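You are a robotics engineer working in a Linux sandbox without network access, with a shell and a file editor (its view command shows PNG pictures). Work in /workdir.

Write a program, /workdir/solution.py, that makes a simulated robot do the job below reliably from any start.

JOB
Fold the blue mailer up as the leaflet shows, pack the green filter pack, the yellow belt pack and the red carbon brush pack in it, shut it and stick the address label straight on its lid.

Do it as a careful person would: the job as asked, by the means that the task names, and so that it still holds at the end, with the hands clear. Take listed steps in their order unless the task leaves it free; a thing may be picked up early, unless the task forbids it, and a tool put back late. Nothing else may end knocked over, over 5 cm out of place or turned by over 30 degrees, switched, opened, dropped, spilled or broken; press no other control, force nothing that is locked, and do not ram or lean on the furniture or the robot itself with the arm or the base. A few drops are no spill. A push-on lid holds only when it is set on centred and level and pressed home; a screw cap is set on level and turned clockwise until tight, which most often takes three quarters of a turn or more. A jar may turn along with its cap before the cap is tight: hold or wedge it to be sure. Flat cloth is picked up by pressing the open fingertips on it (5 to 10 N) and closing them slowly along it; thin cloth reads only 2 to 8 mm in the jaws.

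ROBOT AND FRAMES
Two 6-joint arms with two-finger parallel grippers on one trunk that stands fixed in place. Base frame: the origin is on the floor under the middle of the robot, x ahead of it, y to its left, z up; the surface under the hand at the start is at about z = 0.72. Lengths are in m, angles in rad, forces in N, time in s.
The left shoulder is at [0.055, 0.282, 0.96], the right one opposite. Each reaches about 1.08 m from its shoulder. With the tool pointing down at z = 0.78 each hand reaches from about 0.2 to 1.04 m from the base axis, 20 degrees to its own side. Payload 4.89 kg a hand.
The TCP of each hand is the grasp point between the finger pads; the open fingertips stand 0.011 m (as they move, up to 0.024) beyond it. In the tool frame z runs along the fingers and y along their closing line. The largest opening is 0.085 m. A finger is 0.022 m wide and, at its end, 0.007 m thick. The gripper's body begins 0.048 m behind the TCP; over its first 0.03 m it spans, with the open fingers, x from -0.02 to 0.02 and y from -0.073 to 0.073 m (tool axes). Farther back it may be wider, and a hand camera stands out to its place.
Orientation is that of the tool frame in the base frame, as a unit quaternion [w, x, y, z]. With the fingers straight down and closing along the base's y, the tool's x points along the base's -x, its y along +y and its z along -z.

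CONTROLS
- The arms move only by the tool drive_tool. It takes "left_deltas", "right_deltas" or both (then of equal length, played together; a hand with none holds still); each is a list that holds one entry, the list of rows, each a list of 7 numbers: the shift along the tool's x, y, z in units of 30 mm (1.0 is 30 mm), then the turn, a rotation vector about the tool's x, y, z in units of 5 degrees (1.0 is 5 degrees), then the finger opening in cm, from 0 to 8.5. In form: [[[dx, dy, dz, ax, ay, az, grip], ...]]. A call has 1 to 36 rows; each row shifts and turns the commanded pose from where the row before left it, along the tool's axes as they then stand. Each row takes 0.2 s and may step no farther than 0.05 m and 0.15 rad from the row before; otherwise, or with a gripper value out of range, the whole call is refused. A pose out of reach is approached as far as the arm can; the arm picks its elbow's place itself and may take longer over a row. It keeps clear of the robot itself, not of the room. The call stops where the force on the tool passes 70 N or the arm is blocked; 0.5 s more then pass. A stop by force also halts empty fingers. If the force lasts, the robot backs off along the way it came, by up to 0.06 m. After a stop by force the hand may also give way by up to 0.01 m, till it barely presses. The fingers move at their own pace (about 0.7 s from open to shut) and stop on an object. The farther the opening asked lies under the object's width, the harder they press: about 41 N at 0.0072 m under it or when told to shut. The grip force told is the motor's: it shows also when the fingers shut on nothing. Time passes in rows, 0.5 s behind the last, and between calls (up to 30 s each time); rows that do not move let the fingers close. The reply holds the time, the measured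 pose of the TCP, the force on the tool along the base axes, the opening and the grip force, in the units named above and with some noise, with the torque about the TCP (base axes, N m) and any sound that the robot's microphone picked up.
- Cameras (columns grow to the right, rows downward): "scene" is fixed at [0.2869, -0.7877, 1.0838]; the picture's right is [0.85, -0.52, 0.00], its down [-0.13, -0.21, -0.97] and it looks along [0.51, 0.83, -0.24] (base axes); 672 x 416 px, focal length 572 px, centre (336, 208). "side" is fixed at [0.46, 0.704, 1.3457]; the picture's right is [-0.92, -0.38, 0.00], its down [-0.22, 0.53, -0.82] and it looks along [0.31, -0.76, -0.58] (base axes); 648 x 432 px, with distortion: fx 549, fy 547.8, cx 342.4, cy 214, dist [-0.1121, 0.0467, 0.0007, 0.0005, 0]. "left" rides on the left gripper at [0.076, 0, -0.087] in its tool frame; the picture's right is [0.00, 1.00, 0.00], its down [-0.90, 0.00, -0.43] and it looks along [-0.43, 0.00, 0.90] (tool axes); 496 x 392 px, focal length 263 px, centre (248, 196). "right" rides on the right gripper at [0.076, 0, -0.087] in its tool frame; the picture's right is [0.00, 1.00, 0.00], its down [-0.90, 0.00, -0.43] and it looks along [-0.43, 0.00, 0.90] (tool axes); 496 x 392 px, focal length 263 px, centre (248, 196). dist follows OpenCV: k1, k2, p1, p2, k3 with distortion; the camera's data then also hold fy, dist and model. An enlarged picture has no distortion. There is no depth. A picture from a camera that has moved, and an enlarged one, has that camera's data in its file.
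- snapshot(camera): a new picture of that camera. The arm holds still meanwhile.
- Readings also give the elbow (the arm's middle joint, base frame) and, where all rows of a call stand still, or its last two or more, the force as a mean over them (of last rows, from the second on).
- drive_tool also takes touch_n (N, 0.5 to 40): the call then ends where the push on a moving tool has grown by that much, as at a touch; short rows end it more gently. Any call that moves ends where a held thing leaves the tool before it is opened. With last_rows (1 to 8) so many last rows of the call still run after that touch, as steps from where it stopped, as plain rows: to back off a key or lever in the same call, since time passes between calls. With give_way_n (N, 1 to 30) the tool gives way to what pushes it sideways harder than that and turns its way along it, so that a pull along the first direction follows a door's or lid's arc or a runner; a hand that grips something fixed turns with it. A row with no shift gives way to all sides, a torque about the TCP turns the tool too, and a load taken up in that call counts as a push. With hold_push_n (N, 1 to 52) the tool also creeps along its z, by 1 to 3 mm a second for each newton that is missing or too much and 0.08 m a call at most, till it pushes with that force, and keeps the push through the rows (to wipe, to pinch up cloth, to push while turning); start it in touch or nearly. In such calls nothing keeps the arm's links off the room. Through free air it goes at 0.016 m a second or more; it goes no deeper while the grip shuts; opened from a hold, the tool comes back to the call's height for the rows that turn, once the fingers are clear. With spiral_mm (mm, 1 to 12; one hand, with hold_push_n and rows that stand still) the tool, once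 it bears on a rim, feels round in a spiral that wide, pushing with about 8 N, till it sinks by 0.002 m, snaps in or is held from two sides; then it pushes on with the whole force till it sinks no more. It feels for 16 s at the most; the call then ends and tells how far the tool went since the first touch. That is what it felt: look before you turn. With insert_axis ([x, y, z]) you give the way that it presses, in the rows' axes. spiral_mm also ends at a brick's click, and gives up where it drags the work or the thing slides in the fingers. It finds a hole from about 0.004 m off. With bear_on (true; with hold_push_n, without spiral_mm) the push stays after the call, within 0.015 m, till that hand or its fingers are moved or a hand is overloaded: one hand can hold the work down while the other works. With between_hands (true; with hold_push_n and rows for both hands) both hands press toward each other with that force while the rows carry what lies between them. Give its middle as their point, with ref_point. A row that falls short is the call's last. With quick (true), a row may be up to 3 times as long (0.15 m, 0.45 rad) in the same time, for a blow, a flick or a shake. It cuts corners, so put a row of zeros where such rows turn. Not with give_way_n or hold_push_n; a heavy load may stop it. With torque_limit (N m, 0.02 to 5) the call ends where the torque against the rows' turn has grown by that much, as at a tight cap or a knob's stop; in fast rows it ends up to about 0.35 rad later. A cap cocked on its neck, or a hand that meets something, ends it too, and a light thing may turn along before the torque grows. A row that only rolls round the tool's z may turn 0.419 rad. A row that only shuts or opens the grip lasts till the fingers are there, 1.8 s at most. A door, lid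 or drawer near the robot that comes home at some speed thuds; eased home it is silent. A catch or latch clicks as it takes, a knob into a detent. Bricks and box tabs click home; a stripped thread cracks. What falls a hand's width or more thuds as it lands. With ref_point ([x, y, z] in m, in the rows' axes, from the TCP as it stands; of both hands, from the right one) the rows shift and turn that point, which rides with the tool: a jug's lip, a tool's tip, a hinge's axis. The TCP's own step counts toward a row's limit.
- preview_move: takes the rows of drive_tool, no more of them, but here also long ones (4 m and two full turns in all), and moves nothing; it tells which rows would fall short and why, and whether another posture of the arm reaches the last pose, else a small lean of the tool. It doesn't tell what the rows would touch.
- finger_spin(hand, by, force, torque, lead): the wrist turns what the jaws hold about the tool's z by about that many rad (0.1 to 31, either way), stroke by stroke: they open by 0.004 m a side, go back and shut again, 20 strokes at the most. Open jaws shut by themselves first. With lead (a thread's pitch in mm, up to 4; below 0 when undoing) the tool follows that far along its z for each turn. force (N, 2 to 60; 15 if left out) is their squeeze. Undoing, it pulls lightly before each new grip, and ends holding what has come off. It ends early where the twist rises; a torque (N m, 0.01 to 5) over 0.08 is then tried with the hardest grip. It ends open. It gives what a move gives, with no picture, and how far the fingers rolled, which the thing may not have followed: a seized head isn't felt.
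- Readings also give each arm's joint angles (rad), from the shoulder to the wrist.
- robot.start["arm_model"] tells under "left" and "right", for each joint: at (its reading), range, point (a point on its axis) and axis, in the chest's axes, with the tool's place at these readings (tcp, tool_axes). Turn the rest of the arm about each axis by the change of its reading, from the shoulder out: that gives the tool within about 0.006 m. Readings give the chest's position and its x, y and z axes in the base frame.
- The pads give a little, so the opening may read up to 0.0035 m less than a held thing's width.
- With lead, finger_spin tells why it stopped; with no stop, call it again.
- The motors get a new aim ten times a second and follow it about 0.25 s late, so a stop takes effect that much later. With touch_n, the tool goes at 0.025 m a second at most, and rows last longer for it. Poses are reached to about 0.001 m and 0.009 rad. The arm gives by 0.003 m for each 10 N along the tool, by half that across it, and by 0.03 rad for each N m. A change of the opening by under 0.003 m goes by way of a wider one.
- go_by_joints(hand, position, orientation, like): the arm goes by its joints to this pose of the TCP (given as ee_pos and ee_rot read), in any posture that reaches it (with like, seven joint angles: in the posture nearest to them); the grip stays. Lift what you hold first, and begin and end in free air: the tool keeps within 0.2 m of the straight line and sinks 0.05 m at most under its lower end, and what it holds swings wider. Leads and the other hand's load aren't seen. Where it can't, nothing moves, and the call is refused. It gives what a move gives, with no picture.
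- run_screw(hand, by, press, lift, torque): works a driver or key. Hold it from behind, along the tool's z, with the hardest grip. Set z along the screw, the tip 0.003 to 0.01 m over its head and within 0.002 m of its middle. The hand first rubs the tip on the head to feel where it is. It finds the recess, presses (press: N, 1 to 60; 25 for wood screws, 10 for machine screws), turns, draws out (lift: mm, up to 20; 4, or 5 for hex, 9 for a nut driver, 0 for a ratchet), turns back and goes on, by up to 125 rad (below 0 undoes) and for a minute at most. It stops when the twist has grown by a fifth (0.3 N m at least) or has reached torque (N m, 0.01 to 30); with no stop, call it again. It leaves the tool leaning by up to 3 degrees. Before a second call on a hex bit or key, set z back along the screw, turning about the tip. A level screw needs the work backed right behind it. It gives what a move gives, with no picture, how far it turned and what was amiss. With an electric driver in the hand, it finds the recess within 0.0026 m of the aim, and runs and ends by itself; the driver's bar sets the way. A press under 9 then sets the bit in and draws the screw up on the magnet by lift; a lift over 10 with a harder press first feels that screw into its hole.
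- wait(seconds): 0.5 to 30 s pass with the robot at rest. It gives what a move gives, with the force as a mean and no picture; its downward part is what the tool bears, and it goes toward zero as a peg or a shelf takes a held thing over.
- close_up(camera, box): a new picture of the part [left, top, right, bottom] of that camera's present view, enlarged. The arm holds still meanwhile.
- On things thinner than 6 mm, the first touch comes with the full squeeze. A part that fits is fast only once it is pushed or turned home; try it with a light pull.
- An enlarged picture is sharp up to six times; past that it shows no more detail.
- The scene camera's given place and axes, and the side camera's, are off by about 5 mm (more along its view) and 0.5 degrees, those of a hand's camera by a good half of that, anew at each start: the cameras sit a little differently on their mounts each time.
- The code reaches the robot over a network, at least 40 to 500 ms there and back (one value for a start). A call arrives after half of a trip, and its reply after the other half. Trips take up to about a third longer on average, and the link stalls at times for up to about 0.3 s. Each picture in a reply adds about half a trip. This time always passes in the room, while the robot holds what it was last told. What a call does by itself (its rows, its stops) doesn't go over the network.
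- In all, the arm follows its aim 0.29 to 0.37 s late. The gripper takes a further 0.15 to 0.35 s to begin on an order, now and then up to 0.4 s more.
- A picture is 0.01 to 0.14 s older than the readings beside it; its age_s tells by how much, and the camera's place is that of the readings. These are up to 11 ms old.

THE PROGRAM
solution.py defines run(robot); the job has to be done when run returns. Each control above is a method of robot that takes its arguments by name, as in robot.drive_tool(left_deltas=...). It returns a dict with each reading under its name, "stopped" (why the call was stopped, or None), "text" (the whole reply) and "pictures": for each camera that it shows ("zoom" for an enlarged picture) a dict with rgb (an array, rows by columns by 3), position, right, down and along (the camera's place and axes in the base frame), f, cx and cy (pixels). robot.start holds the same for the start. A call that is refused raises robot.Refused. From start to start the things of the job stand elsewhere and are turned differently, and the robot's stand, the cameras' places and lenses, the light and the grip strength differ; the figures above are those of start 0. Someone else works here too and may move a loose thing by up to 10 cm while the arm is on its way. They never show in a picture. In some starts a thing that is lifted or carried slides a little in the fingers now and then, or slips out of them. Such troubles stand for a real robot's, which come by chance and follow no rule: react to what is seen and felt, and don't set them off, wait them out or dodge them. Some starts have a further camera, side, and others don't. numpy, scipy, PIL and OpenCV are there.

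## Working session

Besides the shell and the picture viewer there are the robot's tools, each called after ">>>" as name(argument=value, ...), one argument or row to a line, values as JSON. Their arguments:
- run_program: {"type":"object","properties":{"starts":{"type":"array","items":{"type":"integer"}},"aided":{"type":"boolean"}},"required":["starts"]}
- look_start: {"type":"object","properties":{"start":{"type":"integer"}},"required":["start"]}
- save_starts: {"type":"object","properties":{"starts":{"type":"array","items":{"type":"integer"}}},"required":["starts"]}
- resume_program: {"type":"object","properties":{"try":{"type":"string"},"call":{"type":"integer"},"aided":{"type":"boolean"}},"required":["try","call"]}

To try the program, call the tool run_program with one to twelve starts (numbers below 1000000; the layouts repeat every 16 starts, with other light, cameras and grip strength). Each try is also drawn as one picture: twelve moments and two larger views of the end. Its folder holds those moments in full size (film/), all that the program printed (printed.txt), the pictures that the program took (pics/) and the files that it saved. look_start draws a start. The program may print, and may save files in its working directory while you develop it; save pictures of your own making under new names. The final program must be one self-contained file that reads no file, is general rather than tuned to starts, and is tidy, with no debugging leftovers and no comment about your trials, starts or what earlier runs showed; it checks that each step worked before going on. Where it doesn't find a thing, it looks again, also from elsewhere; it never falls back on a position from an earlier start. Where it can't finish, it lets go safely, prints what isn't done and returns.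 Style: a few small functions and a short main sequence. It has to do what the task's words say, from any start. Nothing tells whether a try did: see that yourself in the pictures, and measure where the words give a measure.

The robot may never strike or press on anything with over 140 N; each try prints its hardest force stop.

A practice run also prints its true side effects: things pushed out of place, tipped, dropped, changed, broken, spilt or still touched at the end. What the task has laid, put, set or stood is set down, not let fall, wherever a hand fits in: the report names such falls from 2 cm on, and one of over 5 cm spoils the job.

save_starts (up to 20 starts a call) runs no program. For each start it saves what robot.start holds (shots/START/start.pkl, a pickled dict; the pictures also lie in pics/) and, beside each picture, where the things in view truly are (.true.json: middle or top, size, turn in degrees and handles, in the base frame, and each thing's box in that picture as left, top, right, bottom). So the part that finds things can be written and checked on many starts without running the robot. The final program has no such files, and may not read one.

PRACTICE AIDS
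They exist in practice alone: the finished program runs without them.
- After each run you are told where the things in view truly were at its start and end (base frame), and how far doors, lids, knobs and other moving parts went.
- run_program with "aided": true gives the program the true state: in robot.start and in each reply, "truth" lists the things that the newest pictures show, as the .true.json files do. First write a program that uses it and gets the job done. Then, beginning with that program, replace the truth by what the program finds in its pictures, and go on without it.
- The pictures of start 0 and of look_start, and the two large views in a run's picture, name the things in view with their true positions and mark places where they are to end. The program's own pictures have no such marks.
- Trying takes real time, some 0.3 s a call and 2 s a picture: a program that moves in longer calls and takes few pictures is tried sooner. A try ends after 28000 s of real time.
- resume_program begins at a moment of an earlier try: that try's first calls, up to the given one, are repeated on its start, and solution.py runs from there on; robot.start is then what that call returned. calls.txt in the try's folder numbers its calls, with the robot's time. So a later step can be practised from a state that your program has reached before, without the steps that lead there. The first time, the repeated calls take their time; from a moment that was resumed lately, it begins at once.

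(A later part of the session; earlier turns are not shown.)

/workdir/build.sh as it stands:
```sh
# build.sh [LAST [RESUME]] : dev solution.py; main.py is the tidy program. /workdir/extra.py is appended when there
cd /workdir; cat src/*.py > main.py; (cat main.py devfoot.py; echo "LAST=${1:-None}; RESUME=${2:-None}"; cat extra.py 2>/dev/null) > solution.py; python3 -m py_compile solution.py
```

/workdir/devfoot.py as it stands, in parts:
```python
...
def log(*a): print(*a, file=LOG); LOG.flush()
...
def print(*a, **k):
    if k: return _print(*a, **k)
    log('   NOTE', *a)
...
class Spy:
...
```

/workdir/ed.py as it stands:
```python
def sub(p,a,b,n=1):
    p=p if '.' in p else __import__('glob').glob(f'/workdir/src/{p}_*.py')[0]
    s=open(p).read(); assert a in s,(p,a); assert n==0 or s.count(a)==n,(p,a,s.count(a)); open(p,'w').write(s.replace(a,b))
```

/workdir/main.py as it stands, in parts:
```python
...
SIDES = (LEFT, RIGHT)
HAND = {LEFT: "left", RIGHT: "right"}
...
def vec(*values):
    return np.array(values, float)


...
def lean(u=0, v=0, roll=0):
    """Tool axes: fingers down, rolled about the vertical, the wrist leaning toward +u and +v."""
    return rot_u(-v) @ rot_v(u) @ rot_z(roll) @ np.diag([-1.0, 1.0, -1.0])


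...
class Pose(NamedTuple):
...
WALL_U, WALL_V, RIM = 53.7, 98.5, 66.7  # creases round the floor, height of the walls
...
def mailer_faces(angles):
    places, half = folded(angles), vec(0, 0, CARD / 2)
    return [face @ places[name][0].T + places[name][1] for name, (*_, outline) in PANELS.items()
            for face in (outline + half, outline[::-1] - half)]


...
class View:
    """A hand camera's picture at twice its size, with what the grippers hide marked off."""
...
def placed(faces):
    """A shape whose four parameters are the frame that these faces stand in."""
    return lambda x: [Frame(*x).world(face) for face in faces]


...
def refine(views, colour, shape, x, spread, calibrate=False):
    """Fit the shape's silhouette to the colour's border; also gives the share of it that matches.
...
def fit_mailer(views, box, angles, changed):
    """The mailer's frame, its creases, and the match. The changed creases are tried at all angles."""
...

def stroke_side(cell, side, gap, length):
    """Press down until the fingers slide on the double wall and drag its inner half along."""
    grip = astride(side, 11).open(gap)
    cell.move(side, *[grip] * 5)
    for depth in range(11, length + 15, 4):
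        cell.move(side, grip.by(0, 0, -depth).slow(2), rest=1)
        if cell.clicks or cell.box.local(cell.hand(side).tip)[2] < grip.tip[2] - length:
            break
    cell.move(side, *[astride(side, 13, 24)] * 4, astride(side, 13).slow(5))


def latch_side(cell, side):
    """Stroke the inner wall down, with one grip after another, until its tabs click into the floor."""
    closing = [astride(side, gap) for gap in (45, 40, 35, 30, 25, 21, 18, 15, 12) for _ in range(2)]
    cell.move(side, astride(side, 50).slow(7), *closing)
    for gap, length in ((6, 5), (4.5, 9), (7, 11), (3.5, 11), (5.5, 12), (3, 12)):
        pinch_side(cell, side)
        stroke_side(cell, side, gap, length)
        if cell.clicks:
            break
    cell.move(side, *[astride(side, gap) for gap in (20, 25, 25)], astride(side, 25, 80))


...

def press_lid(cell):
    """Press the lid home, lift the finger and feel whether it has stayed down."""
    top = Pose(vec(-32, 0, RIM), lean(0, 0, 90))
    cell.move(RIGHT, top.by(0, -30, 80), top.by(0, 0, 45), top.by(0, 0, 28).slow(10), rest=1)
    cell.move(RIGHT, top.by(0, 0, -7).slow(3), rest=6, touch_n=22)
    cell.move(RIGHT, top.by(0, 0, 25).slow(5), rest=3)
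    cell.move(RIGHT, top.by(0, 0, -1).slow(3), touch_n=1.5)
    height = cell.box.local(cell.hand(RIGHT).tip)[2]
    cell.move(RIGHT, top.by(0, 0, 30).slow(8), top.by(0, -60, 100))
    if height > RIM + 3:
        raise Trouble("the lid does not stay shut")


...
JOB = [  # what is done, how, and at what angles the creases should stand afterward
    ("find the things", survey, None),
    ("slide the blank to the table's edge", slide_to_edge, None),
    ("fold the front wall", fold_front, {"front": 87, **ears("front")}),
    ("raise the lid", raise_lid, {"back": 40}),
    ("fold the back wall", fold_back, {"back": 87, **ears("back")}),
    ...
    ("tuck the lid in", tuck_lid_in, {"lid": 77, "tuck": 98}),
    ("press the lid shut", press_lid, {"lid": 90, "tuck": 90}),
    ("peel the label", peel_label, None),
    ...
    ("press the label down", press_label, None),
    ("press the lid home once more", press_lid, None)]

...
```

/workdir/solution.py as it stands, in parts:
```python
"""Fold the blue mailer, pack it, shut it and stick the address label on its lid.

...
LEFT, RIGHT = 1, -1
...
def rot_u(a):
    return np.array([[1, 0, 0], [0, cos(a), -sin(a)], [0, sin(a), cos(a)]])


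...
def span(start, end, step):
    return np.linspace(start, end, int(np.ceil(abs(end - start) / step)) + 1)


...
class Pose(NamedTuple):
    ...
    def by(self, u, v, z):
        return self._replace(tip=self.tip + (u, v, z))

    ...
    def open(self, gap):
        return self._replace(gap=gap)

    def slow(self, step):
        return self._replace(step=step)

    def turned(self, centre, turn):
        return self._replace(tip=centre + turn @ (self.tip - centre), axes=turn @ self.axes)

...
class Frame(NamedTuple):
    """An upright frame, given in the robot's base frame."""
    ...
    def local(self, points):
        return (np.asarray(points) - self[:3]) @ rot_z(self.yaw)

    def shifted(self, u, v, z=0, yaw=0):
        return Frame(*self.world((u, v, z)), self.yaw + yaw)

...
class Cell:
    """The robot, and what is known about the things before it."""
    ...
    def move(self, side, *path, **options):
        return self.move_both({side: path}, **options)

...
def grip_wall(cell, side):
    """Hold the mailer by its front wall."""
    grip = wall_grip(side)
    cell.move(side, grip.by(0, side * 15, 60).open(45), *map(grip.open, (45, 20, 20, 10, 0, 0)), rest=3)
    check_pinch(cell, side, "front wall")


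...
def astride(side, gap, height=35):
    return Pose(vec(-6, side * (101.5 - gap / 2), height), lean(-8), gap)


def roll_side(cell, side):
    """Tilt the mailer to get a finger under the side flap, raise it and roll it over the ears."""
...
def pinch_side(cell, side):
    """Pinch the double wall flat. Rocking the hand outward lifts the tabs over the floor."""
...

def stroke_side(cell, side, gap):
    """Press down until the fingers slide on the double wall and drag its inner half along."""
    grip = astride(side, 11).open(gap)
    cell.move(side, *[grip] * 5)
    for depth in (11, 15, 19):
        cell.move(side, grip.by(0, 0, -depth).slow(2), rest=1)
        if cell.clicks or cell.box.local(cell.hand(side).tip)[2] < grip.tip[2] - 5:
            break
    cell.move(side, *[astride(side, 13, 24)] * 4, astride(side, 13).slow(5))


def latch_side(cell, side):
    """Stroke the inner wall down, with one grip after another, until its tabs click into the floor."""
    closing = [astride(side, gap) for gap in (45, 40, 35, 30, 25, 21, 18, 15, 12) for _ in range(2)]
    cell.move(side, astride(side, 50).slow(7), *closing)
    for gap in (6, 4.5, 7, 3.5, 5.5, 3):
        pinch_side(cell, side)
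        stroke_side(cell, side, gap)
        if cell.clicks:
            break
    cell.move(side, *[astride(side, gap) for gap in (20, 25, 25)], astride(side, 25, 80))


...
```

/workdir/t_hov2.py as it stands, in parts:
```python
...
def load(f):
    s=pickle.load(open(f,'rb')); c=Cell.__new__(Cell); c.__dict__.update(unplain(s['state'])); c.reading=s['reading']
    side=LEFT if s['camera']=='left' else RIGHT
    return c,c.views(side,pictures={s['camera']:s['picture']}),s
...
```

```bash
cd /workdir && cp good_107.py solution.py; d=$(ls -d runs/110*); cat $d/log.txt | cut -c1-230
```

```text
#1 t=442 lock_side>grip_wall:765 R[-55.5 -49.5  32.5] F[-0.2 -0.9 -0.1] g2.7
#2 t=444 lock_side>roll_side:923 L[-15.6 282.9  81.7] F[-0.1  0.4 -1.1] g0.0
#3 t=447 roll_side>tilt:791 R[-54.  -55.   40.4] F[ 0.3 -0.3  1.6] g2.7
#4 t=449 lock_side>roll_side:925 L[ -3.6 220.5  18. ] F[1.  0.3 0.1] g0.0
#5 t=451 roll_side>tilt:791 R[-54.3 -50.   32.3] F[-0.2 -0.2  1.8] g2.7
#6 t=456 lock_side>roll_side:927 L[ -8.9  88.2 112.9] F[ 0.8 -0.   1.9] g0.0
#7 t=460 lock_side>roll_side:929 L[-6.2 79.2 69. ] F[-0.1 -0.9  2.4] g50.0
#8 t=466 lock_side>latch_side:970 L[-7.1 92.9 35.3] F[ -1.3 -11.6   0.1] g14.8 R[-54.3 -45.4  33.6] F[ 1.4 11.5  1.2] g3.1
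#9 t=470 latch_side>pinch_side:949 L[-6.9 94.8 33.6] F[-0.4 -9.9 -0.5] g9.0 R[-54.2 -46.4  33.6] F[ 0.3 10.4  1.9] g3.1
#10 t=473 latch_side>stroke_side:959 L[-7.6 92.2 31.3] F[ 0.6 -3.   0.1] g9.0
#11 t=475 latch_side>stroke_side:961 L[-7.  93.8 30.1] F[-0.7 -9.6  9.7] g9.0 R[-54.8 -46.8  32.1] F[1.1 9.3 0. ] g3.1
#12 t=478 latch_side>stroke_side:961 L[-6.  94.3 24.8] F[ -2.9 -11.1  11. ] g9.0 R[-54.8 -46.6  32. ] F[ 1.1 10.4 -1.8] g3.1
#13 t=480 latch_side>stroke_side:964 L[-7.3 94.7 34. ] F[ 0.4 -5.  -1.7] g13.3
#14 t=484 latch_side>pinch_side:949 L[-7.3 94.7 34.1] F[ 0.  -9.8 -0.7] g9.4 R[-54.2 -46.4  34.2] F[ 0.2 10.5  2.4] g3.1
#15 t=487 latch_side>stroke_side:959 L[-7.6 92.4 31.8] F[ 0.5 -3.1 -1.2] g9.4
#16 t=489 latch_side>stroke_side:961 L[-6.8 93.7 29.5] F[-3.9 -9.3  8.3] g9.4 R[-54.6 -47.1  31.9] F[ 2.7 11.  -2.3] g3.1
#17 t=490 latch_side>stroke_side:961 L[-6.5 93.7 28. ] F[-2.  -9.4 14.2] g9.4 R[-54.6 -47.1  31.9] F[ 1.1 10.4 -1.6] g3.1
#18 t=492 latch_side>stroke_side:961 L[-5.6 93.8 23.7] F[-1.7 -9.7 14.9] g9.4 R[-54.7 -47.   31.9] F[ 1.7 10.  -0.9] g3.1
#19 t=494 latch_side>stroke_side:964 L[-7.2 95.6 33.2] F[ 0.9 -4.8 -3.3] g14.3
#20 t=498 latch_side>pinch_side:949 L[-7.2 94.5 34.1] F[ 0.1 -9.5  0.4] g9.1 R[-54.4 -46.8  33.8] F[0.2 9.6 4.4] g3.1
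#21 t=501 latch_side>stroke_side:959 L[-7.7 91.8 32.1] F[ 1.3 -2.4  0. ] g9.1
#22 t=504 latch_side>stroke_side:961 L[-6.7 94.2 28. ] F[-1.  -9.3  5.8] g9.1 R[-54.8 -47.2  32. ] F[ 1.9  9.6 -0.9] g3.1
#23 t=505 latch_side>stroke_side:961 L[-5.6 94.2 23.5] F[-1.2 -8.7  6. ] g9.1 R[-54.9 -47.1  32. ] F[ 1.3  9.6 -0.1] g3.1
#24 t=507 latch_side>stroke_side:964 L[-6.2 95.7 33.7] F[-0.2 -5.1 -3.5] g13.7
#25 t=511 latch_side>pinch_side:949 L[-6.5 94.6 33.8] F[-0.1 -9.   0.8] g9.4 R[-54.5 -46.8  33.8] F[-0.6  8.9  2.8] g3.1
#26 t=514 latch_side>stroke_side:959 L[-6.3 92.7 32.3] F[-0.4 -3.7 -0.3] g9.4
#27 t=516 latch_side>stroke_side:961 L[-6.9 94.3 30.5] F[-2.1 -6.7 14.4] g9.4 R[-55.2 -46.7  32.2] F[ 0.8 10.2 -1. ] g3.1
#28 t=518 latch_side>stroke_side:961 L[-6.4 94.  29.3] F[-6.1 -3.2 19. ] g9.4 R[-55.2 -46.8  32.2] F[ 1.4  9.3 -1.8] g3.1
#29 t=519 latch_side>stroke_side:961 L[-5.9 94.1 26.2] F[-3.  -7.6 20.7] g9.4 R[-55.2 -46.9  32.2] F[ 0.8  9.4 -0.9] g3.1
#30 t=521 latch_side>stroke_side:961 L[-5.4 94.  20.7] F[-0.5 -7.7 17.7] g9.4 R[-55.2 -46.9  32.2] F[ 1.4  9.7 -0.9] g3.1
#31 t=524 latch_side>stroke_side:964 L[-7.6 94.6 34.7] F[-0.3 -2.9 -1.3] g14.2
#32 t=527 latch_side>pinch_side:949 L[-7.  94.2 35. ] F[-1.6 -8.7  0. ] g9.3 R[-54.2 -47.2  33.7] F[1.1 9.6 2.1] g3.1
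#33 t=530 latch_side>stroke_side:959 L[-7.  91.5 33.2] F[ 0.5 -1.6 -0.5] g9.3
#34 t=533 latch_side>stroke_side:961 L[-6.6 94.1 30. ] F[-2.4 -9.3 11.1] g9.3 R[-54.7 -47.   32.4] F[ 1.5  9.8 -1.3] g3.1
#35 t=534 latch_side>stroke_side:961 L[-6.1 94.1 26.9] F[-1.6 -9.3 11.9] g9.3 R[-54.7 -47.   32.4] F[ 2.1  8.2 -1.4] g3.1
#36 t=536 latch_side>stroke_side:961 L[-6.4 94.3 21.5] F[ 2.2 -8.9 11.9] g9.3 R[-54.8 -47.1  32.3] F[ 1.3  8.8 -0.4] g3.1
#37 t=538 latch_side>stroke_side:964 L[-7.6 94.9 33.6] F[ 0.6 -4.1 -1.7] g13.3
#38 t=542 latch_side>pinch_side:949 L[-7.7 94.8 34. ] F[ -1.6 -10.2  -0.4] g9.4 R[-54.4 -46.6  33.7] F[0.9 9.2 2.3] g3.1
#39 t=545 latch_side>stroke_side:959 L[-7.9 92.4 31.8] F[-0.1 -3.2  0.4] g9.4
#40 t=547 latch_side>stroke_side:961 L[-8.  93.8 31.1] F[-6.  -5.8 13.8] g9.4 R[-55.  -47.4  32.3] F[ 1.4  8.7 -1. ] g3.1
#41 t=549 latch_side>stroke_side:961 L[-7.3 93.8 29.7] F[-7.5 -8.2 19. ] g9.4 R[-55.  -47.4  32.4] F[ 1.3  9.1 -1.1] g3.1
#42 t=551 latch_side>stroke_side:961 L[-6.1 93.9 25. ] F[-2.6 -5.6 17.6] g9.4 R[-55.  -47.5  32.3] F[ 1.8  9.8 -0.2] g3.1
#43 t=553 latch_side>stroke_side:961 L[-5.9 93.9 21.4] F[-2.3 -6.4 18.1] g9.4 R[-55.  -47.5  32.2] F[ 2.   8.2 -2.1] g3.1
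#44 t=555 latch_side>stroke_side:964 L[-8.3 94.6 34. ] F[-0.2 -2.7 -2. ] g14.0
#45 t=557 lock_side>latch_side:976 L[-7.4 87.5 78.2] F[-0.2  0.9 -0.1] g25.1
#46 t=558 lock_side>seat_side:981 L[-7.9 93.8 79.2] F[-0.1 -0.2  0.4] g0.0
#47 t=562 lock_side>seat_side:983 L[-5.7 96.5 63.9] F[-1.6  0.1 16.2] g0.0
#48 t=563 lock_side>seat_side:984 L[ -8.2 101.2  83.3] F[ 0.3 -0.4  0.1] g0.0 stopped in row 3 (left hand): the held thing left the tool; the commanded pose is now the measured one
#49 t=564 lock_side>seat_side:984 L[-16.6 133.9 134.4] F[ 0.2  0.4 -0.5] g0.0 R[-53.9 -49.9  32.8] F[-0.7 -0.1 -0.1] g2.8
#50 t=566 lock_side>release_wall:771 R[-54.9 -67.9 100. ] F[-0.1  0.7  0.3] g34.5
TROUBLE the side wall's tabs have not clicked home
```

```bash
cd /workdir && cat > exp.py <<'EOF'
def run(robot):
    global SPY
    SPY=spy=Spy(robot); cell=Cell(spy); spy.cell=cell
    cell.box=Frame(652.2,41.7,720,-5.3); cell.table=cell.box
    cell.label=Frame(909,-281,795,-4)
    def pk(tag):
        spy.snapshot(camera='right')
        A={n[12:]:t['now'] for n,t in spy.T.items() if 'now' in t and spy.n-t['n']<1 and n.endswith(('left wall top','left inner wall','left outer wall'))}
        m=spy.T['blue mailer']
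        log('   PK',tag,cell.box.local(np.array(m['centre'])*1000),'tilt',m['tilt'],A,'clicks',cell.clicks)
        return cell.clicks
    grip_wall(cell,RIGHT); roll_side(cell,LEFT); side=LEFT
    closing = [astride(side, gap) for gap in (45, 40, 35, 30, 25, 21, 18, 15, 12) for _ in range(2)]
    cell.move(side, astride(side, 50).slow(7), *closing)
    pinch_side(cell, side)
    shut=astride(side,11).open(0)
    cell.move(side, shut.by(0,0,-13).slow(3), rest=1)
    cell.move(side, shut.by(0,0,-19).slow(3), rest=1)
    if pk('shut press'): return
    cell.move(side, *[shut.by(0,0,-13).turned(shut.tip, rot_u(side*a)) for a in (3,6,9,12,12,6,0)], rest=1)
    if pk('inward rock'): return
    cell.move(side, *[astride(side, 13, 24)] * 4, astride(side, 13).slow(5))
    cell.box=cell.box.shifted(0,-6)
    pinch_side(cell, side); stroke_side(cell, side, 6, 9)
    if pk('centred stroke'): return
    cell.box=cell.box.shifted(0,2)
    cell.move(side, *[astride(side,g,42) for g in (20,30,40,40,40)])
    cell.move(side, *[astride(side,g,z) for g,z in zip(span(40,12,2),np.linspace(42,26,15))], rest=1)
    if pk('closing downward'): return
    cell.move(side, *[astride(side,11,26).open(0)]*5)
    pk('shut low')
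EOF
./build.sh; cat exp.py >> solution.py
```

```text
(no output)
```

>>> resume_program(
  try="108_start243",
  call=169,
  aided=true,
)

```text
start 243: the program ran to its end; ended at 503 s after 26 calls; force stops 0; side effects: spares mailer front is still touched; spares mailer left side is still touched; spares mailer left inner is still touched; picture: runs/111_start243/film.png
truly, at the start (base frame, m): blue mailer middle [0.711, 0.025, 0.721], turned -114.0 degrees; green filter pack middle [0.737, 0.313, 0.729], turned 150.0 degrees; blue mailer inside top [0.715, 0.023, 0.723], turned -114.0 degrees; yellow belt pack middle [1.025, 0.352, 0.728], turned 100.0 degrees; red carbon brush pack middle [0.957, 0.2, 0.729], turned -137.0 degrees; address label middle [0.909, -0.281, 0.795], turned -94.0 degrees; blue mailer right inner wall middle [0.631, -0.157, 0.721], turned to 0.0 degrees (shut 90.0, open 0.0); blue mailer right front ear middle [0.587, -0.05, 0.721], turned to -0.0 degrees (shut 90.0, open 0.0); blue mailer right wall top middle [0.645, -0.126, 0.721], turned to 0.0 degrees (shut 90.0, open 0.0); blue mailer right outer wall middle [0.659, -0.094, 0.721], turned to -0.0 degrees (shut 90.0, open 0.0); blue mailer right back ear middle [0.74, -0.117, 0.721], turned to 0.0 degrees (shut 90.0, open 0.0); blue mailer front wall middle [0.634, 0.059, 0.721], turned to 0.0 degrees (shut 90.0, open 0.0); blue mailer back wall middle [0.789, -0.009, 0.721], turned to -0.0 degrees (shut 90.0, open 0.0); blue mailer right lid wing middle [0.821, -0.144, 0.721], turned to 0.0 degrees (shut 90.0, open 0.0); blue mailer left inner wall middle [0.791, 0.207, 0.721], turned to 0.0 degrees (shut 90.0, open 0.0); blue mailer left front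 ear middle [0.682, 0.167, 0.721], turned to -0.0 degrees (shut 90.0, open 0.0)
truly, at the end (base frame, m): blue mailer middle [0.65, 0.039, 0.722], turned -95.0 degrees; green filter pack middle [0.737, 0.313, 0.729], turned 150.0 degrees; blue mailer inside top [0.654, 0.038, 0.723], turned -95.0 degrees; yellow belt pack middle [1.025, 0.352, 0.728], turned 100.0 degrees; red carbon brush pack middle [0.957, 0.2, 0.729], turned -137.0 degrees; address label middle [0.909, -0.281, 0.795], turned -94.0 degrees; blue mailer left inner wall middle [0.658, 0.13, 0.758], turned to 121.2 degrees (shut 90.0, open 0.0); blue mailer left outer wall middle [0.659, 0.136, 0.754], turned to 90.4 degrees (shut 90.0, open 0.0); blue mailer left wall top middle [0.659, 0.133, 0.787], turned to 58.3 degrees (shut 90.0, open 0.0); blue mailer left front ear middle [0.629, 0.136, 0.752], turned to 89.9 degrees (shut 90.0, open 0.0); blue mailer left back ear middle [0.688, 0.131, 0.752], turned to 89.9 degrees (shut 90.0, open 0.0); blue mailer right front ear middle [0.612, -0.053, 0.752], turned to 89.5 degrees (shut 90.0, open 0.0); blue mailer front wall middle [0.597, 0.043, 0.753], turned to 90.3 degrees (shut 90.0, open 0.0); blue mailer right wall top middle [0.642, -0.056, 0.785], turned to 91.0 degrees (shut 90.0, open 0.0); blue mailer right inner wall middle [0.642, -0.052, 0.754], turned to 88.4 degrees (shut 90.0, open 0.0); blue mailer right outer wall middle [0.642, -0.059, 0.753], turned to 89.6 degrees (shut 90.0, open 0.0)
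truly, parts that move: blue mailer right inner wall turns from 90 (shut) to 0 (open) degrees: 0 at the start, 0 to 88.4 on the way, 88.4 at the end; blue mailer right front ear turns from 90 (shut) to 0 (open) degrees: -0 at the start, -0 to 89.5 on the way, 89.5 at the end; blue mailer right wall top turns from 90 (shut) to 0 (open) degrees: 0 at the start, 0 to 91.1 on the way, 91 at the end; blue mailer right outer wall turns from 90 (shut) to 0 (open) degrees: -0 at the start, -0 to 89.6 on the way, 89.6 at the end; blue mailer right back ear turns from 90 (shut) to 0 (open) degrees: 0 at the start, 0 to 89.5 on the way, 89.5 at the end; blue mailer front wall turns from 90 (shut) to 0 (open) degrees: 0 at the start, 0 to 90.4 on the way, 90.3 at the end; blue mailer back wall turns from 90 (shut) to 0 (open) degrees: -0 at the start, -0 to 90.1 on the way, 90.1 at the end; blue mailer right lid wing turns from 90 (shut) to 0 (open) degrees: 0 at the start, 0 to 0.7 on the way, 0.7 at the end
```

```bash
cd /workdir && cp good_107.py solution.py; d=$(ls -d runs/111*); tail -n +7 $d/log.txt | cut -c1-230
```

```text
#7 t=460 run>roll_side:929 L[-6.5 79.5 68.8] F[-0.1 -0.1  1.6] g50.2
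#8 t=466 <module>>run:1632 L[-7.2 92.8 35. ] F[ -0.5 -11.9  -0.9] g15.2 R[-54.8 -45.4  33.2] F[ 0.8 11.3  1.5] g3.2
#9 t=470 run>pinch_side:949 L[-7.  94.8 33.7] F[ 0.5 -9.5  0.1] g9.3 R[-54.5 -46.6  33.6] F[1.3 9.8 2.1] g3.2
#10 t=472 <module>>run:1635 L[-6.7 93.9 30.3] F[-6.  -8.3 18.4] g9.3 R[-54.8 -46.8  32.3] F[ 2.6 11.1 -0.8] g3.2
#11 t=473 <module>>run:1636 L[-5.5 94.2 26.6] F[-5.5 -8.4 22.8] g9.3 R[-54.8 -46.8  32.3] F[ 2.7 11.7 -0.2] g3.2
   PK shut press [-2.1 -0.9  1. ] tilt 0 {'left inner wall': 118.8, 'left wall top': 60.8, 'left outer wall': 90.4} clicks 0
#13 t=477 <module>>run:1638 L[-5.  93.8 24.1] F[-2.9 -8.8  4.3] g9.3 R[-54.6 -47.4  32.3] F[ 2.   7.9 -0.8] g3.2
   PK inward rock [-2.  -1.9  1. ] tilt 0 {'left inner wall': 119.1, 'left wall top': 60.6, 'left outer wall': 90.4} clicks 0
#15 t=479 <module>>run:1640 L[-6.2 94.5 34.2] F[ 0.4 -2.3 -2.1] g13.5
#16 t=484 run>pinch_side:949 L[-5.9 97.3 34.7] F[1.4 0.2 0.4] g9.3
#17 t=486 run>stroke_side:959 L[-5.8 97.4 35. ] F[ 0.5 -0.1  0.5] g9.3
#18 t=488 run>stroke_side:961 L[-6.  97.1 30.5] F[-1.   1.   7.9] g9.3
#19 t=490 run>stroke_side:961 L[-5.4 97.  25.7] F[-0.5  3.2  9.6] g9.3
#20 t=492 run>stroke_side:964 L[-6.4 95.1 34.8] F[ 1.   0.2 -1.7] g13.2
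   PK centred stroke [-0.9  2.2  3. ] tilt 1 {'left inner wall': 121.6, 'left wall top': 50.2, 'left outer wall': 90.2} clicks 0
#22 t=495 <module>>run:1645 L[-8.5 82.7 42.6] F[-0.6 -0.1  0.8] g40.3
#23 t=500 <module>>run:1646 L[-8.2 95.3 24.5] F[ 0.3 -1.8  0.2] g12.7
   PK closing downward [-1.8  0.1  2. ] tilt 0 {'left inner wall': 122.1, 'left wall top': 54.5, 'left outer wall': 90.4} clicks 0
#25 t=503 <module>>run:1648 L[-8.  96.  24.8] F[ 0.4 -3.6  0. ] g9.3
   PK shut low [-1.9  1.1  2. ] tilt 0 {'left inner wall': 121.3, 'left wall top': 58.2, 'left outer wall': 90.4} clicks 0
```

```bash
cd /workdir && python3 - <<'EOF'
from ed import sub
import glob
f=[p for p in glob.glob('src/*.py') if 'def stroke_side' in open(p).read()][0]
sub(f,'def stroke_side(cell, side, gap, length):','def stroke_side(cell, side, gap):')
sub(f,'range(11, length + 15, 4)','(11, 15, 19)')
sub(f,'grip.tip[2] - length:','grip.tip[2] - 5:')
sub(f,'''    for gap, length in ((6, 5), (4.5, 9), (7, 11), (3.5, 11), (5.5, 12), (3, 12)):''','''    for gap in (6, 4.5, 7, 3.5, 5.5, 3):''')
sub(f,'stroke_side(cell, side, gap, length)','stroke_side(cell, side, gap)')
f=[p for p in glob.glob('src/*.py') if 'def press_lid' in open(p).read()][0]
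sub(f,'def press_lid(cell):','def press_lid(cell, u):')
sub(f,'Pose(vec(-32, 0, RIM), lean(0, 0, 90))','Pose(vec(u, 0, RIM), lean(0, 0, 90))')
sub('z','("press the lid shut", press_lid,','("press the lid shut", partial(press_lid, u=-32),')
sub('z','("press the lid home once more", press_lid,','("press the lid home once more", partial(press_lid, u=-22),')
EOF
./build.sh; cp main.py solution.py; diff good_107.py solution.py
cat > t_243.py <<'EOF'
import json,glob,numpy as np
from PIL import Image
from main import *
np.set_printoptions(precision=1,suppress=True)
P='runs/108_start243/pics/'
mounts={s:np.zeros(6) for s in SIDES}
def pair(n):
    pics={}
    for s,k in ((LEFT,n),(RIGHT,n+1)):
        c=json.load(open(f'{P}{k:03d}_{HAND[s]}.json')); c['rgb']=np.array(Image.open(f'{P}{k:03d}_{HAND[s]}.png').convert('RGB')); pics[s]=c
    hands={}
    for s,c in pics.items():
        r,d,a=(np.array(c[k]) for k in ('right','down','along')); x=-0.9*d-0.43*a; z=-0.43*d+0.9*a; x/=np.linalg.norm(x); z/=np.linalg.norm(z)
        hands[s]=Pose(np.array(c['position'])*1000-76*x+97.7*z,np.c_[x,r,z],85)
    return [View(pics[s],s,mounts[s],hands) for s in SIDES]
flat=placed(mailer_faces({}))
print(refine(pair(2)+pair(5)+pair(8),'blue',flat,Frame(711,25,720,-24),(10,10,1,5),calibrate=True))
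print(refine(pair(47)+pair(50),'blue',flat,Frame(651,37,720,-2),(10,10,.1,5),calibrate=True))
A={}
for _,_,e in JOB[2:8]: A.update(e or {})
E=JOB[8][2]
def show(t,r): print(t,np.array(r[0]),round(r[2],2),{k:round(v) for k,v in r[1].items() if 'left' in k or k in('front','back')})
r=fit_mailer(pair(177)+pair(180),Frame(650,36,720,-6),A,JOB[7][2]); show('before',r); A=r[1]
V=pair(200)+pair(203)
r=fit_mailer(V,r[0],{**A,**E},E); show('after failure',r)
r2=fit_mailer(V,r[0],r[1],()); show('again',r2)
r3=fit_mailer(V,r[0],r[1],{k:0 for k in ()}); 
r4=fit_mailer(V,r[0],{**A,**{k:0 for k in E}},()); show('from flat',r4)
EOF
timeout 90 python3 t_243.py
```

```text
1302c1302
< def press_lid(cell):
---
> def press_lid(cell, u):
1304c1304
<     top = Pose(vec(-32, 0, RIM), lean(0, 0, 90))
---
>     top = Pose(vec(u, 0, RIM), lean(0, 0, 90))
1434c1434
<     ("press the lid shut", press_lid, {"lid": 90, "tuck": 90}),
---
>     ("press the lid shut", partial(press_lid, u=-32), {"lid": 90, "tuck": 90}),
1437c1437,1438
<     ("press the label down", press_label, None)]
---
>     ("press the label down", press_label, None),
>     ("press the lid home once more", partial(press_lid, u=-22), None)]
Traceback (most recent call last):
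  File "/workdir/t_243.py", line 17, in <module>
    print(refine(pair(2)+pair(5)+pair(8),'blue',flat,Frame(711,25,720,-24),(10,10,1,5),calibrate=True))
                         ~~~~^^^
  File "/workdir/t_243.py", line 10, in pair
    c=json.load(open(f'{P}{k:03d}_{HAND[s]}.json')); c['rgb']=np.array(Image.open(f'{P}{k:03d}_{HAND[s]}.png').convert('RGB')); pics[s]=c
                ~~~~^^^^^^^^^^^^^^^^^^^^^^^^^^^^^^
FileNotFoundError: [Errno 2] No such file or directory: 'runs/108_start243/pics/005_left.json'
```

>>> run_program(
  starts=[253,254,255,256,257,258,259,260,261,262],
)

```text
start 253: the program ran to its end; ended at 972 s after 374 calls; force stops 0; side effects: none; picture: runs/112_start253/film.png
truly, at the start (base frame, m): blue mailer middle [0.757, -0.003, 0.721], turned -101.0 degrees; green filter pack middle [0.711, 0.273, 0.729], turned 153.0 degrees; blue mailer inside top [0.761, -0.004, 0.723], turned -101.0 degrees; yellow belt pack middle [0.933, 0.309, 0.728], turned 33.0 degrees; red carbon brush pack middle [0.749, 0.366, 0.729], turned -96.0 degrees; address label middle [0.897, -0.288, 0.795], turned -98.0 degrees; blue mailer right front ear middle [0.652, -0.103, 0.721], turned to -0.0 degrees (shut 90.0, open 0.0); blue mailer left inner wall middle [0.795, 0.192, 0.721], turned to 0.0 degrees (shut 90.0, open 0.0); blue mailer right inner wall middle [0.719, -0.198, 0.721], turned to 0.0 degrees (shut 90.0, open 0.0); blue mailer right wall top middle [0.725, -0.165, 0.721], turned to 0.0 degrees (shut 90.0, open 0.0); blue mailer right outer wall middle [0.732, -0.131, 0.721], turned to -0.0 degrees (shut 90.0, open 0.0); blue mailer left front ear middle [0.697, 0.129, 0.721], turned to -0.0 degrees (shut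 90.0, open 0.0); blue mailer left wall top middle [0.788, 0.159, 0.721], turned to 0.0 degrees (shut 90.0, open 0.0); blue mailer front wall middle [0.673, 0.013, 0.721], turned to 0.0 degrees (shut 90.0, open 0.0); blue mailer left outer wall middle [0.781, 0.125, 0.721], turned to -0.0 degrees (shut 90.0, open 0.0); blue mailer right back ear middle [0.816, -0.135, 0.721], turned to 0.0 degrees (shut 90.0, open 0.0)
truly, at the end (base frame, m): blue mailer middle [0.718, -0.062, 0.721], turned -91.0 degrees; green filter pack middle [0.717, -0.112, 0.732], turned 179.0 degrees; blue mailer inside top [0.722, -0.062, 0.723], turned -91.0 degrees; yellow belt pack middle [0.722, -0.059, 0.731], turned -1.0 degrees; red carbon brush pack middle [0.725, -0.004, 0.732], turned 178.0 degrees; address label middle [0.722, -0.082, 0.784], turned -90.0 degrees; blue mailer right wall top middle [0.717, -0.157, 0.784], turned to 90.7 degrees (shut 90.0, open 0.0); blue mailer lid middle [0.719, -0.062, 0.782], turned to 91.4 degrees (shut 90.0, open 0.0); blue mailer right lid wing middle [0.718, -0.149, 0.759], turned to 89.1 degrees (shut 90.0, open 0.0); blue mailer right inner wall middle [0.717, -0.153, 0.753], turned to 88.7 degrees (shut 90.0, open 0.0); blue mailer right front ear middle [0.687, -0.156, 0.752], turned to 89.5 degrees (shut 90.0, open 0.0); blue mailer right outer wall middle [0.717, -0.16, 0.753], turned to 89.6 degrees (shut 90.0, open 0.0); blue mailer right back ear middle [0.746, -0.157, 0.751], turned to 89.5 degrees (shut 90.0, open 0.0); blue mailer front wall middle [0.664, -0.061, 0.753], turned to 89.1 degrees (shut 90.0, open 0.0); blue mailer tuck flap middle [0.667, -0.061, 0.752], turned to 88.2 degrees (shut 90.0, open 0.0); blue mailer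 back wall middle [0.771, -0.062, 0.753], turned to 91.1 degrees (shut 90.0, open 0.0)
truly, parts that move: blue mailer right front ear turns from 90 (shut) to 0 (open) degrees: -0 at the start, -32.3 to 167.4 on the way, 89.5 at the end; blue mailer left inner wall turns from 90 (shut) to 0 (open) degrees: 0 at the start, 0 to 109.6 on the way, 93.9 at the end; blue mailer right inner wall turns from 90 (shut) to 0 (open) degrees: 0 at the start, 0 to 107.8 on the way, 88.7 at the end; blue mailer right wall top turns from 90 (shut) to 0 (open) degrees: 0 at the start, -0.4 to 92.6 on the way, 90.7 at the end; blue mailer right outer wall turns from 90 (shut) to 0 (open) degrees: -0 at the start, -0.1 to 90.5 on the way, 89.6 at the end; blue mailer left front ear turns from 90 (shut) to 0 (open) degrees: -0 at the start, -32.3 to 170.3 on the way, 89.5 at the end; blue mailer left wall top turns from 90 (shut) to 0 (open) degrees: 0 at the start, 0 to 86.2 on the way, 85.4 at the end; blue mailer front wall turns from 90 (shut) to 0 (open) degrees: 0 at the start, 0 to 148.1 on the way, 89.1 at the end
The mailer is folded, packed, shut and labelled.

start 254: the program ran to its end; ended at 853 s after 366 calls; force stops 0; side effects: none; picture: runs/112_start254/film.png
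truly, at the start (base frame, m): blue mailer middle [0.732, 0.098, 0.721], turned -74.0 degrees; green filter pack middle [0.871, 0.426, 0.729], turned 87.0 degrees; blue mailer inside top [0.736, 0.099, 0.723], turned -74.0 degrees; yellow belt pack middle [0.669, 0.439, 0.728], turned -99.0 degrees; red carbon brush pack middle [0.819, 0.322, 0.729], turned 169.0 degrees; address label middle [0.771, -0.206, 0.795], turned -113.0 degrees; blue mailer left inner wall middle [0.678, 0.29, 0.721], turned to 0.0 degrees (shut 90.0, open 0.0); blue mailer left wall top middle [0.688, 0.257, 0.721], turned to 0.0 degrees (shut 90.0, open 0.0); blue mailer right front ear middle [0.683, -0.038, 0.721], turned to -0.0 degrees (shut 90.0, open 0.0); blue mailer left outer wall middle [0.697, 0.224, 0.721], turned to -0.0 degrees (shut 90.0, open 0.0); blue mailer left back ear middle [0.781, 0.235, 0.721], turned to 0.0 degrees (shut 90.0, open 0.0); blue mailer right wall top middle [0.776, -0.06, 0.721], turned to 0.0 degrees (shut 90.0, open 0.0); blue mailer right outer wall middle [0.767, -0.027, 0.721], turned to -0.0 degrees (shut 90.0, open 0.0); blue mailer right inner wall middle [0.786, -0.093, 0.721], turned to 0.0 degrees (shut 90.0, open 0.0); blue mailer left front ear middle [0.62, 0.19, 0.721], turned to -0.0 degrees (shut 90.0, open 0.0); blue mailer front wall middle [0.65, 0.076, 0.721], turned to 0.0 degrees (shut 90.0, open 0.0)
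truly, at the end (base frame, m): blue mailer middle [0.65, 0.159, 0.721], turned -97.0 degrees; green filter pack middle [0.653, 0.162, 0.732], turned -7.0 degrees; blue mailer inside top [0.654, 0.158, 0.723], turned -97.0 degrees; yellow belt pack middle [0.647, 0.102, 0.731], turned 172.0 degrees; red carbon brush pack middle [0.66, 0.217, 0.732], turned 174.0 degrees; address label middle [0.647, 0.142, 0.784], turned -96.0 degrees; blue mailer right wall top middle [0.639, 0.064, 0.785], turned to 86.1 degrees (shut 90.0, open 0.0); blue mailer lid middle [0.651, 0.159, 0.782], turned to 91.6 degrees (shut 90.0, open 0.0); blue mailer right lid wing middle [0.641, 0.072, 0.759], turned to 89.1 degrees (shut 90.0, open 0.0); blue mailer right inner wall middle [0.639, 0.068, 0.754], turned to 93.2 degrees (shut 90.0, open 0.0); blue mailer right front ear middle [0.609, 0.068, 0.752], turned to 89.5 degrees (shut 90.0, open 0.0); blue mailer right outer wall middle [0.638, 0.061, 0.753], turned to 89.6 degrees (shut 90.0, open 0.0); blue mailer right back ear middle [0.668, 0.061, 0.751], turned to 89.5 degrees (shut 90.0, open 0.0); blue mailer front wall middle [0.597, 0.165, 0.753], turned to 89.1 degrees (shut 90.0, open 0.0); blue mailer tuck flap middle [0.6, 0.165, 0.752], turned to 88.0 degrees (shut 90.0, open 0.0); blue mailer back wall middle [0.703, 0.152, 0.753], turned to 90.9 degrees (shut 90.0, open 0.0)
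truly, parts that move: blue mailer left inner wall turns from 90 (shut) to 0 (open) degrees: 0 at the start, 0 to 110.1 on the way, 86.4 at the end; blue mailer left wall top turns from 90 (shut) to 0 (open) degrees: 0 at the start, 0 to 94.3 on the way, 93 at the end; blue mailer right front ear turns from 90 (shut) to 0 (open) degrees: -0 at the start, -47.2 to 164.2 on the way, 89.5 at the end; blue mailer left outer wall turns from 90 (shut) to 0 (open) degrees: -0 at the start, -0.1 to 90.4 on the way, 89.6 at the end; blue mailer left back ear turns from 90 (shut) to 0 (open) degrees: 0 at the start, -33.2 to 156 on the way, 89.5 at the end; blue mailer right wall top turns from 90 (shut) to 0 (open) degrees: 0 at the start, -0.4 to 87.6 on the way, 86.1 at the end; blue mailer right outer wall turns from 90 (shut) to 0 (open) degrees: -0 at the start, -0 to 90.4 on the way, 89.6 at the end; blue mailer right inner wall turns from 90 (shut) to 0 (open) degrees: 0 at the start, 0 to 110.3 on the way, 93.2 at the end
The mailer is folded, packed, shut and labelled.

start 255: the program ran to its end; ended at 1029 s after 416 calls; force stops 0; side effects: none; picture: runs/112_start255/film.png
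truly, at the start (base frame, m): blue mailer middle [0.713, -0.056, 0.721], turned -79.0 degrees; green filter pack middle [0.773, 0.216, 0.729], turned 50.0 degrees; blue mailer inside top [0.717, -0.055, 0.723], turned -79.0 degrees; yellow belt pack middle [0.983, 0.263, 0.728], turned -132.0 degrees; red carbon brush pack middle [1.004, 0.14, 0.729], turned -107.0 degrees; address label middle [0.859, -0.393, 0.795], turned -90.0 degrees; blue mailer left inner wall middle [0.675, 0.14, 0.721], turned to 0.0 degrees (shut 90.0, open 0.0); blue mailer left wall top middle [0.681, 0.106, 0.721], turned to 0.0 degrees (shut 90.0, open 0.0); blue mailer left outer wall middle [0.688, 0.072, 0.721], turned to -0.0 degrees (shut 90.0, open 0.0); blue mailer left back ear middle [0.772, 0.077, 0.721], turned to 0.0 degrees (shut 90.0, open 0.0); blue mailer right front ear middle [0.654, -0.188, 0.721], turned to -0.0 degrees (shut 90.0, open 0.0); blue mailer front wall middle [0.63, -0.072, 0.721], turned to -0.0 degrees (shut 90.0, open 0.0); blue mailer left lid wing middle [0.857, 0.085, 0.721], turned to 0.0 degrees (shut 90.0, open 0.0); blue mailer left front ear middle [0.608, 0.045, 0.721], turned to -0.0 degrees (shut 90.0, open 0.0); blue mailer right outer wall middle [0.738, -0.183, 0.721], turned to -0.0 degrees (shut 90.0, open 0.0); blue mailer right wall top middle [0.745, -0.217, 0.721], turned to 0.0 degrees (shut 90.0, open 0.0)
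truly, at the end (base frame, m): blue mailer middle [0.697, -0.055, 0.721], turned -87.0 degrees; green filter pack middle [0.701, -0.106, 0.732], turned 2.0 degrees; blue mailer inside top [0.701, -0.055, 0.723], turned -87.0 degrees; yellow belt pack middle [0.696, -0.003, 0.731], turned -180.0 degrees; red carbon brush pack middle [0.699, -0.046, 0.732], turned -178.0 degrees; address label middle [0.696, -0.073, 0.784], turned -88.0 degrees; blue mailer right wall top middle [0.702, -0.15, 0.785], turned to 87.4 degrees (shut 90.0, open 0.0); blue mailer lid middle [0.698, -0.055, 0.782], turned to 91.5 degrees (shut 90.0, open 0.0); blue mailer right lid wing middle [0.703, -0.142, 0.759], turned to 90.4 degrees (shut 90.0, open 0.0); blue mailer right inner wall middle [0.701, -0.146, 0.754], turned to 92.0 degrees (shut 90.0, open 0.0); blue mailer right front ear middle [0.671, -0.151, 0.752], turned to 89.5 degrees (shut 90.0, open 0.0); blue mailer right outer wall middle [0.702, -0.153, 0.753], turned to 89.6 degrees (shut 90.0, open 0.0); blue mailer front wall middle [0.643, -0.057, 0.753], turned to 89.1 degrees (shut 90.0, open 0.0); blue mailer tuck flap middle [0.647, -0.057, 0.752], turned to 88.1 degrees (shut 90.0, open 0.0); blue mailer right back ear middle [0.731, -0.149, 0.751], turned to 89.5 degrees (shut 90.0, open 0.0); blue mailer back wall middle [0.75, -0.053, 0.753], turned to 91.1 degrees (shut 90.0, open 0.0)
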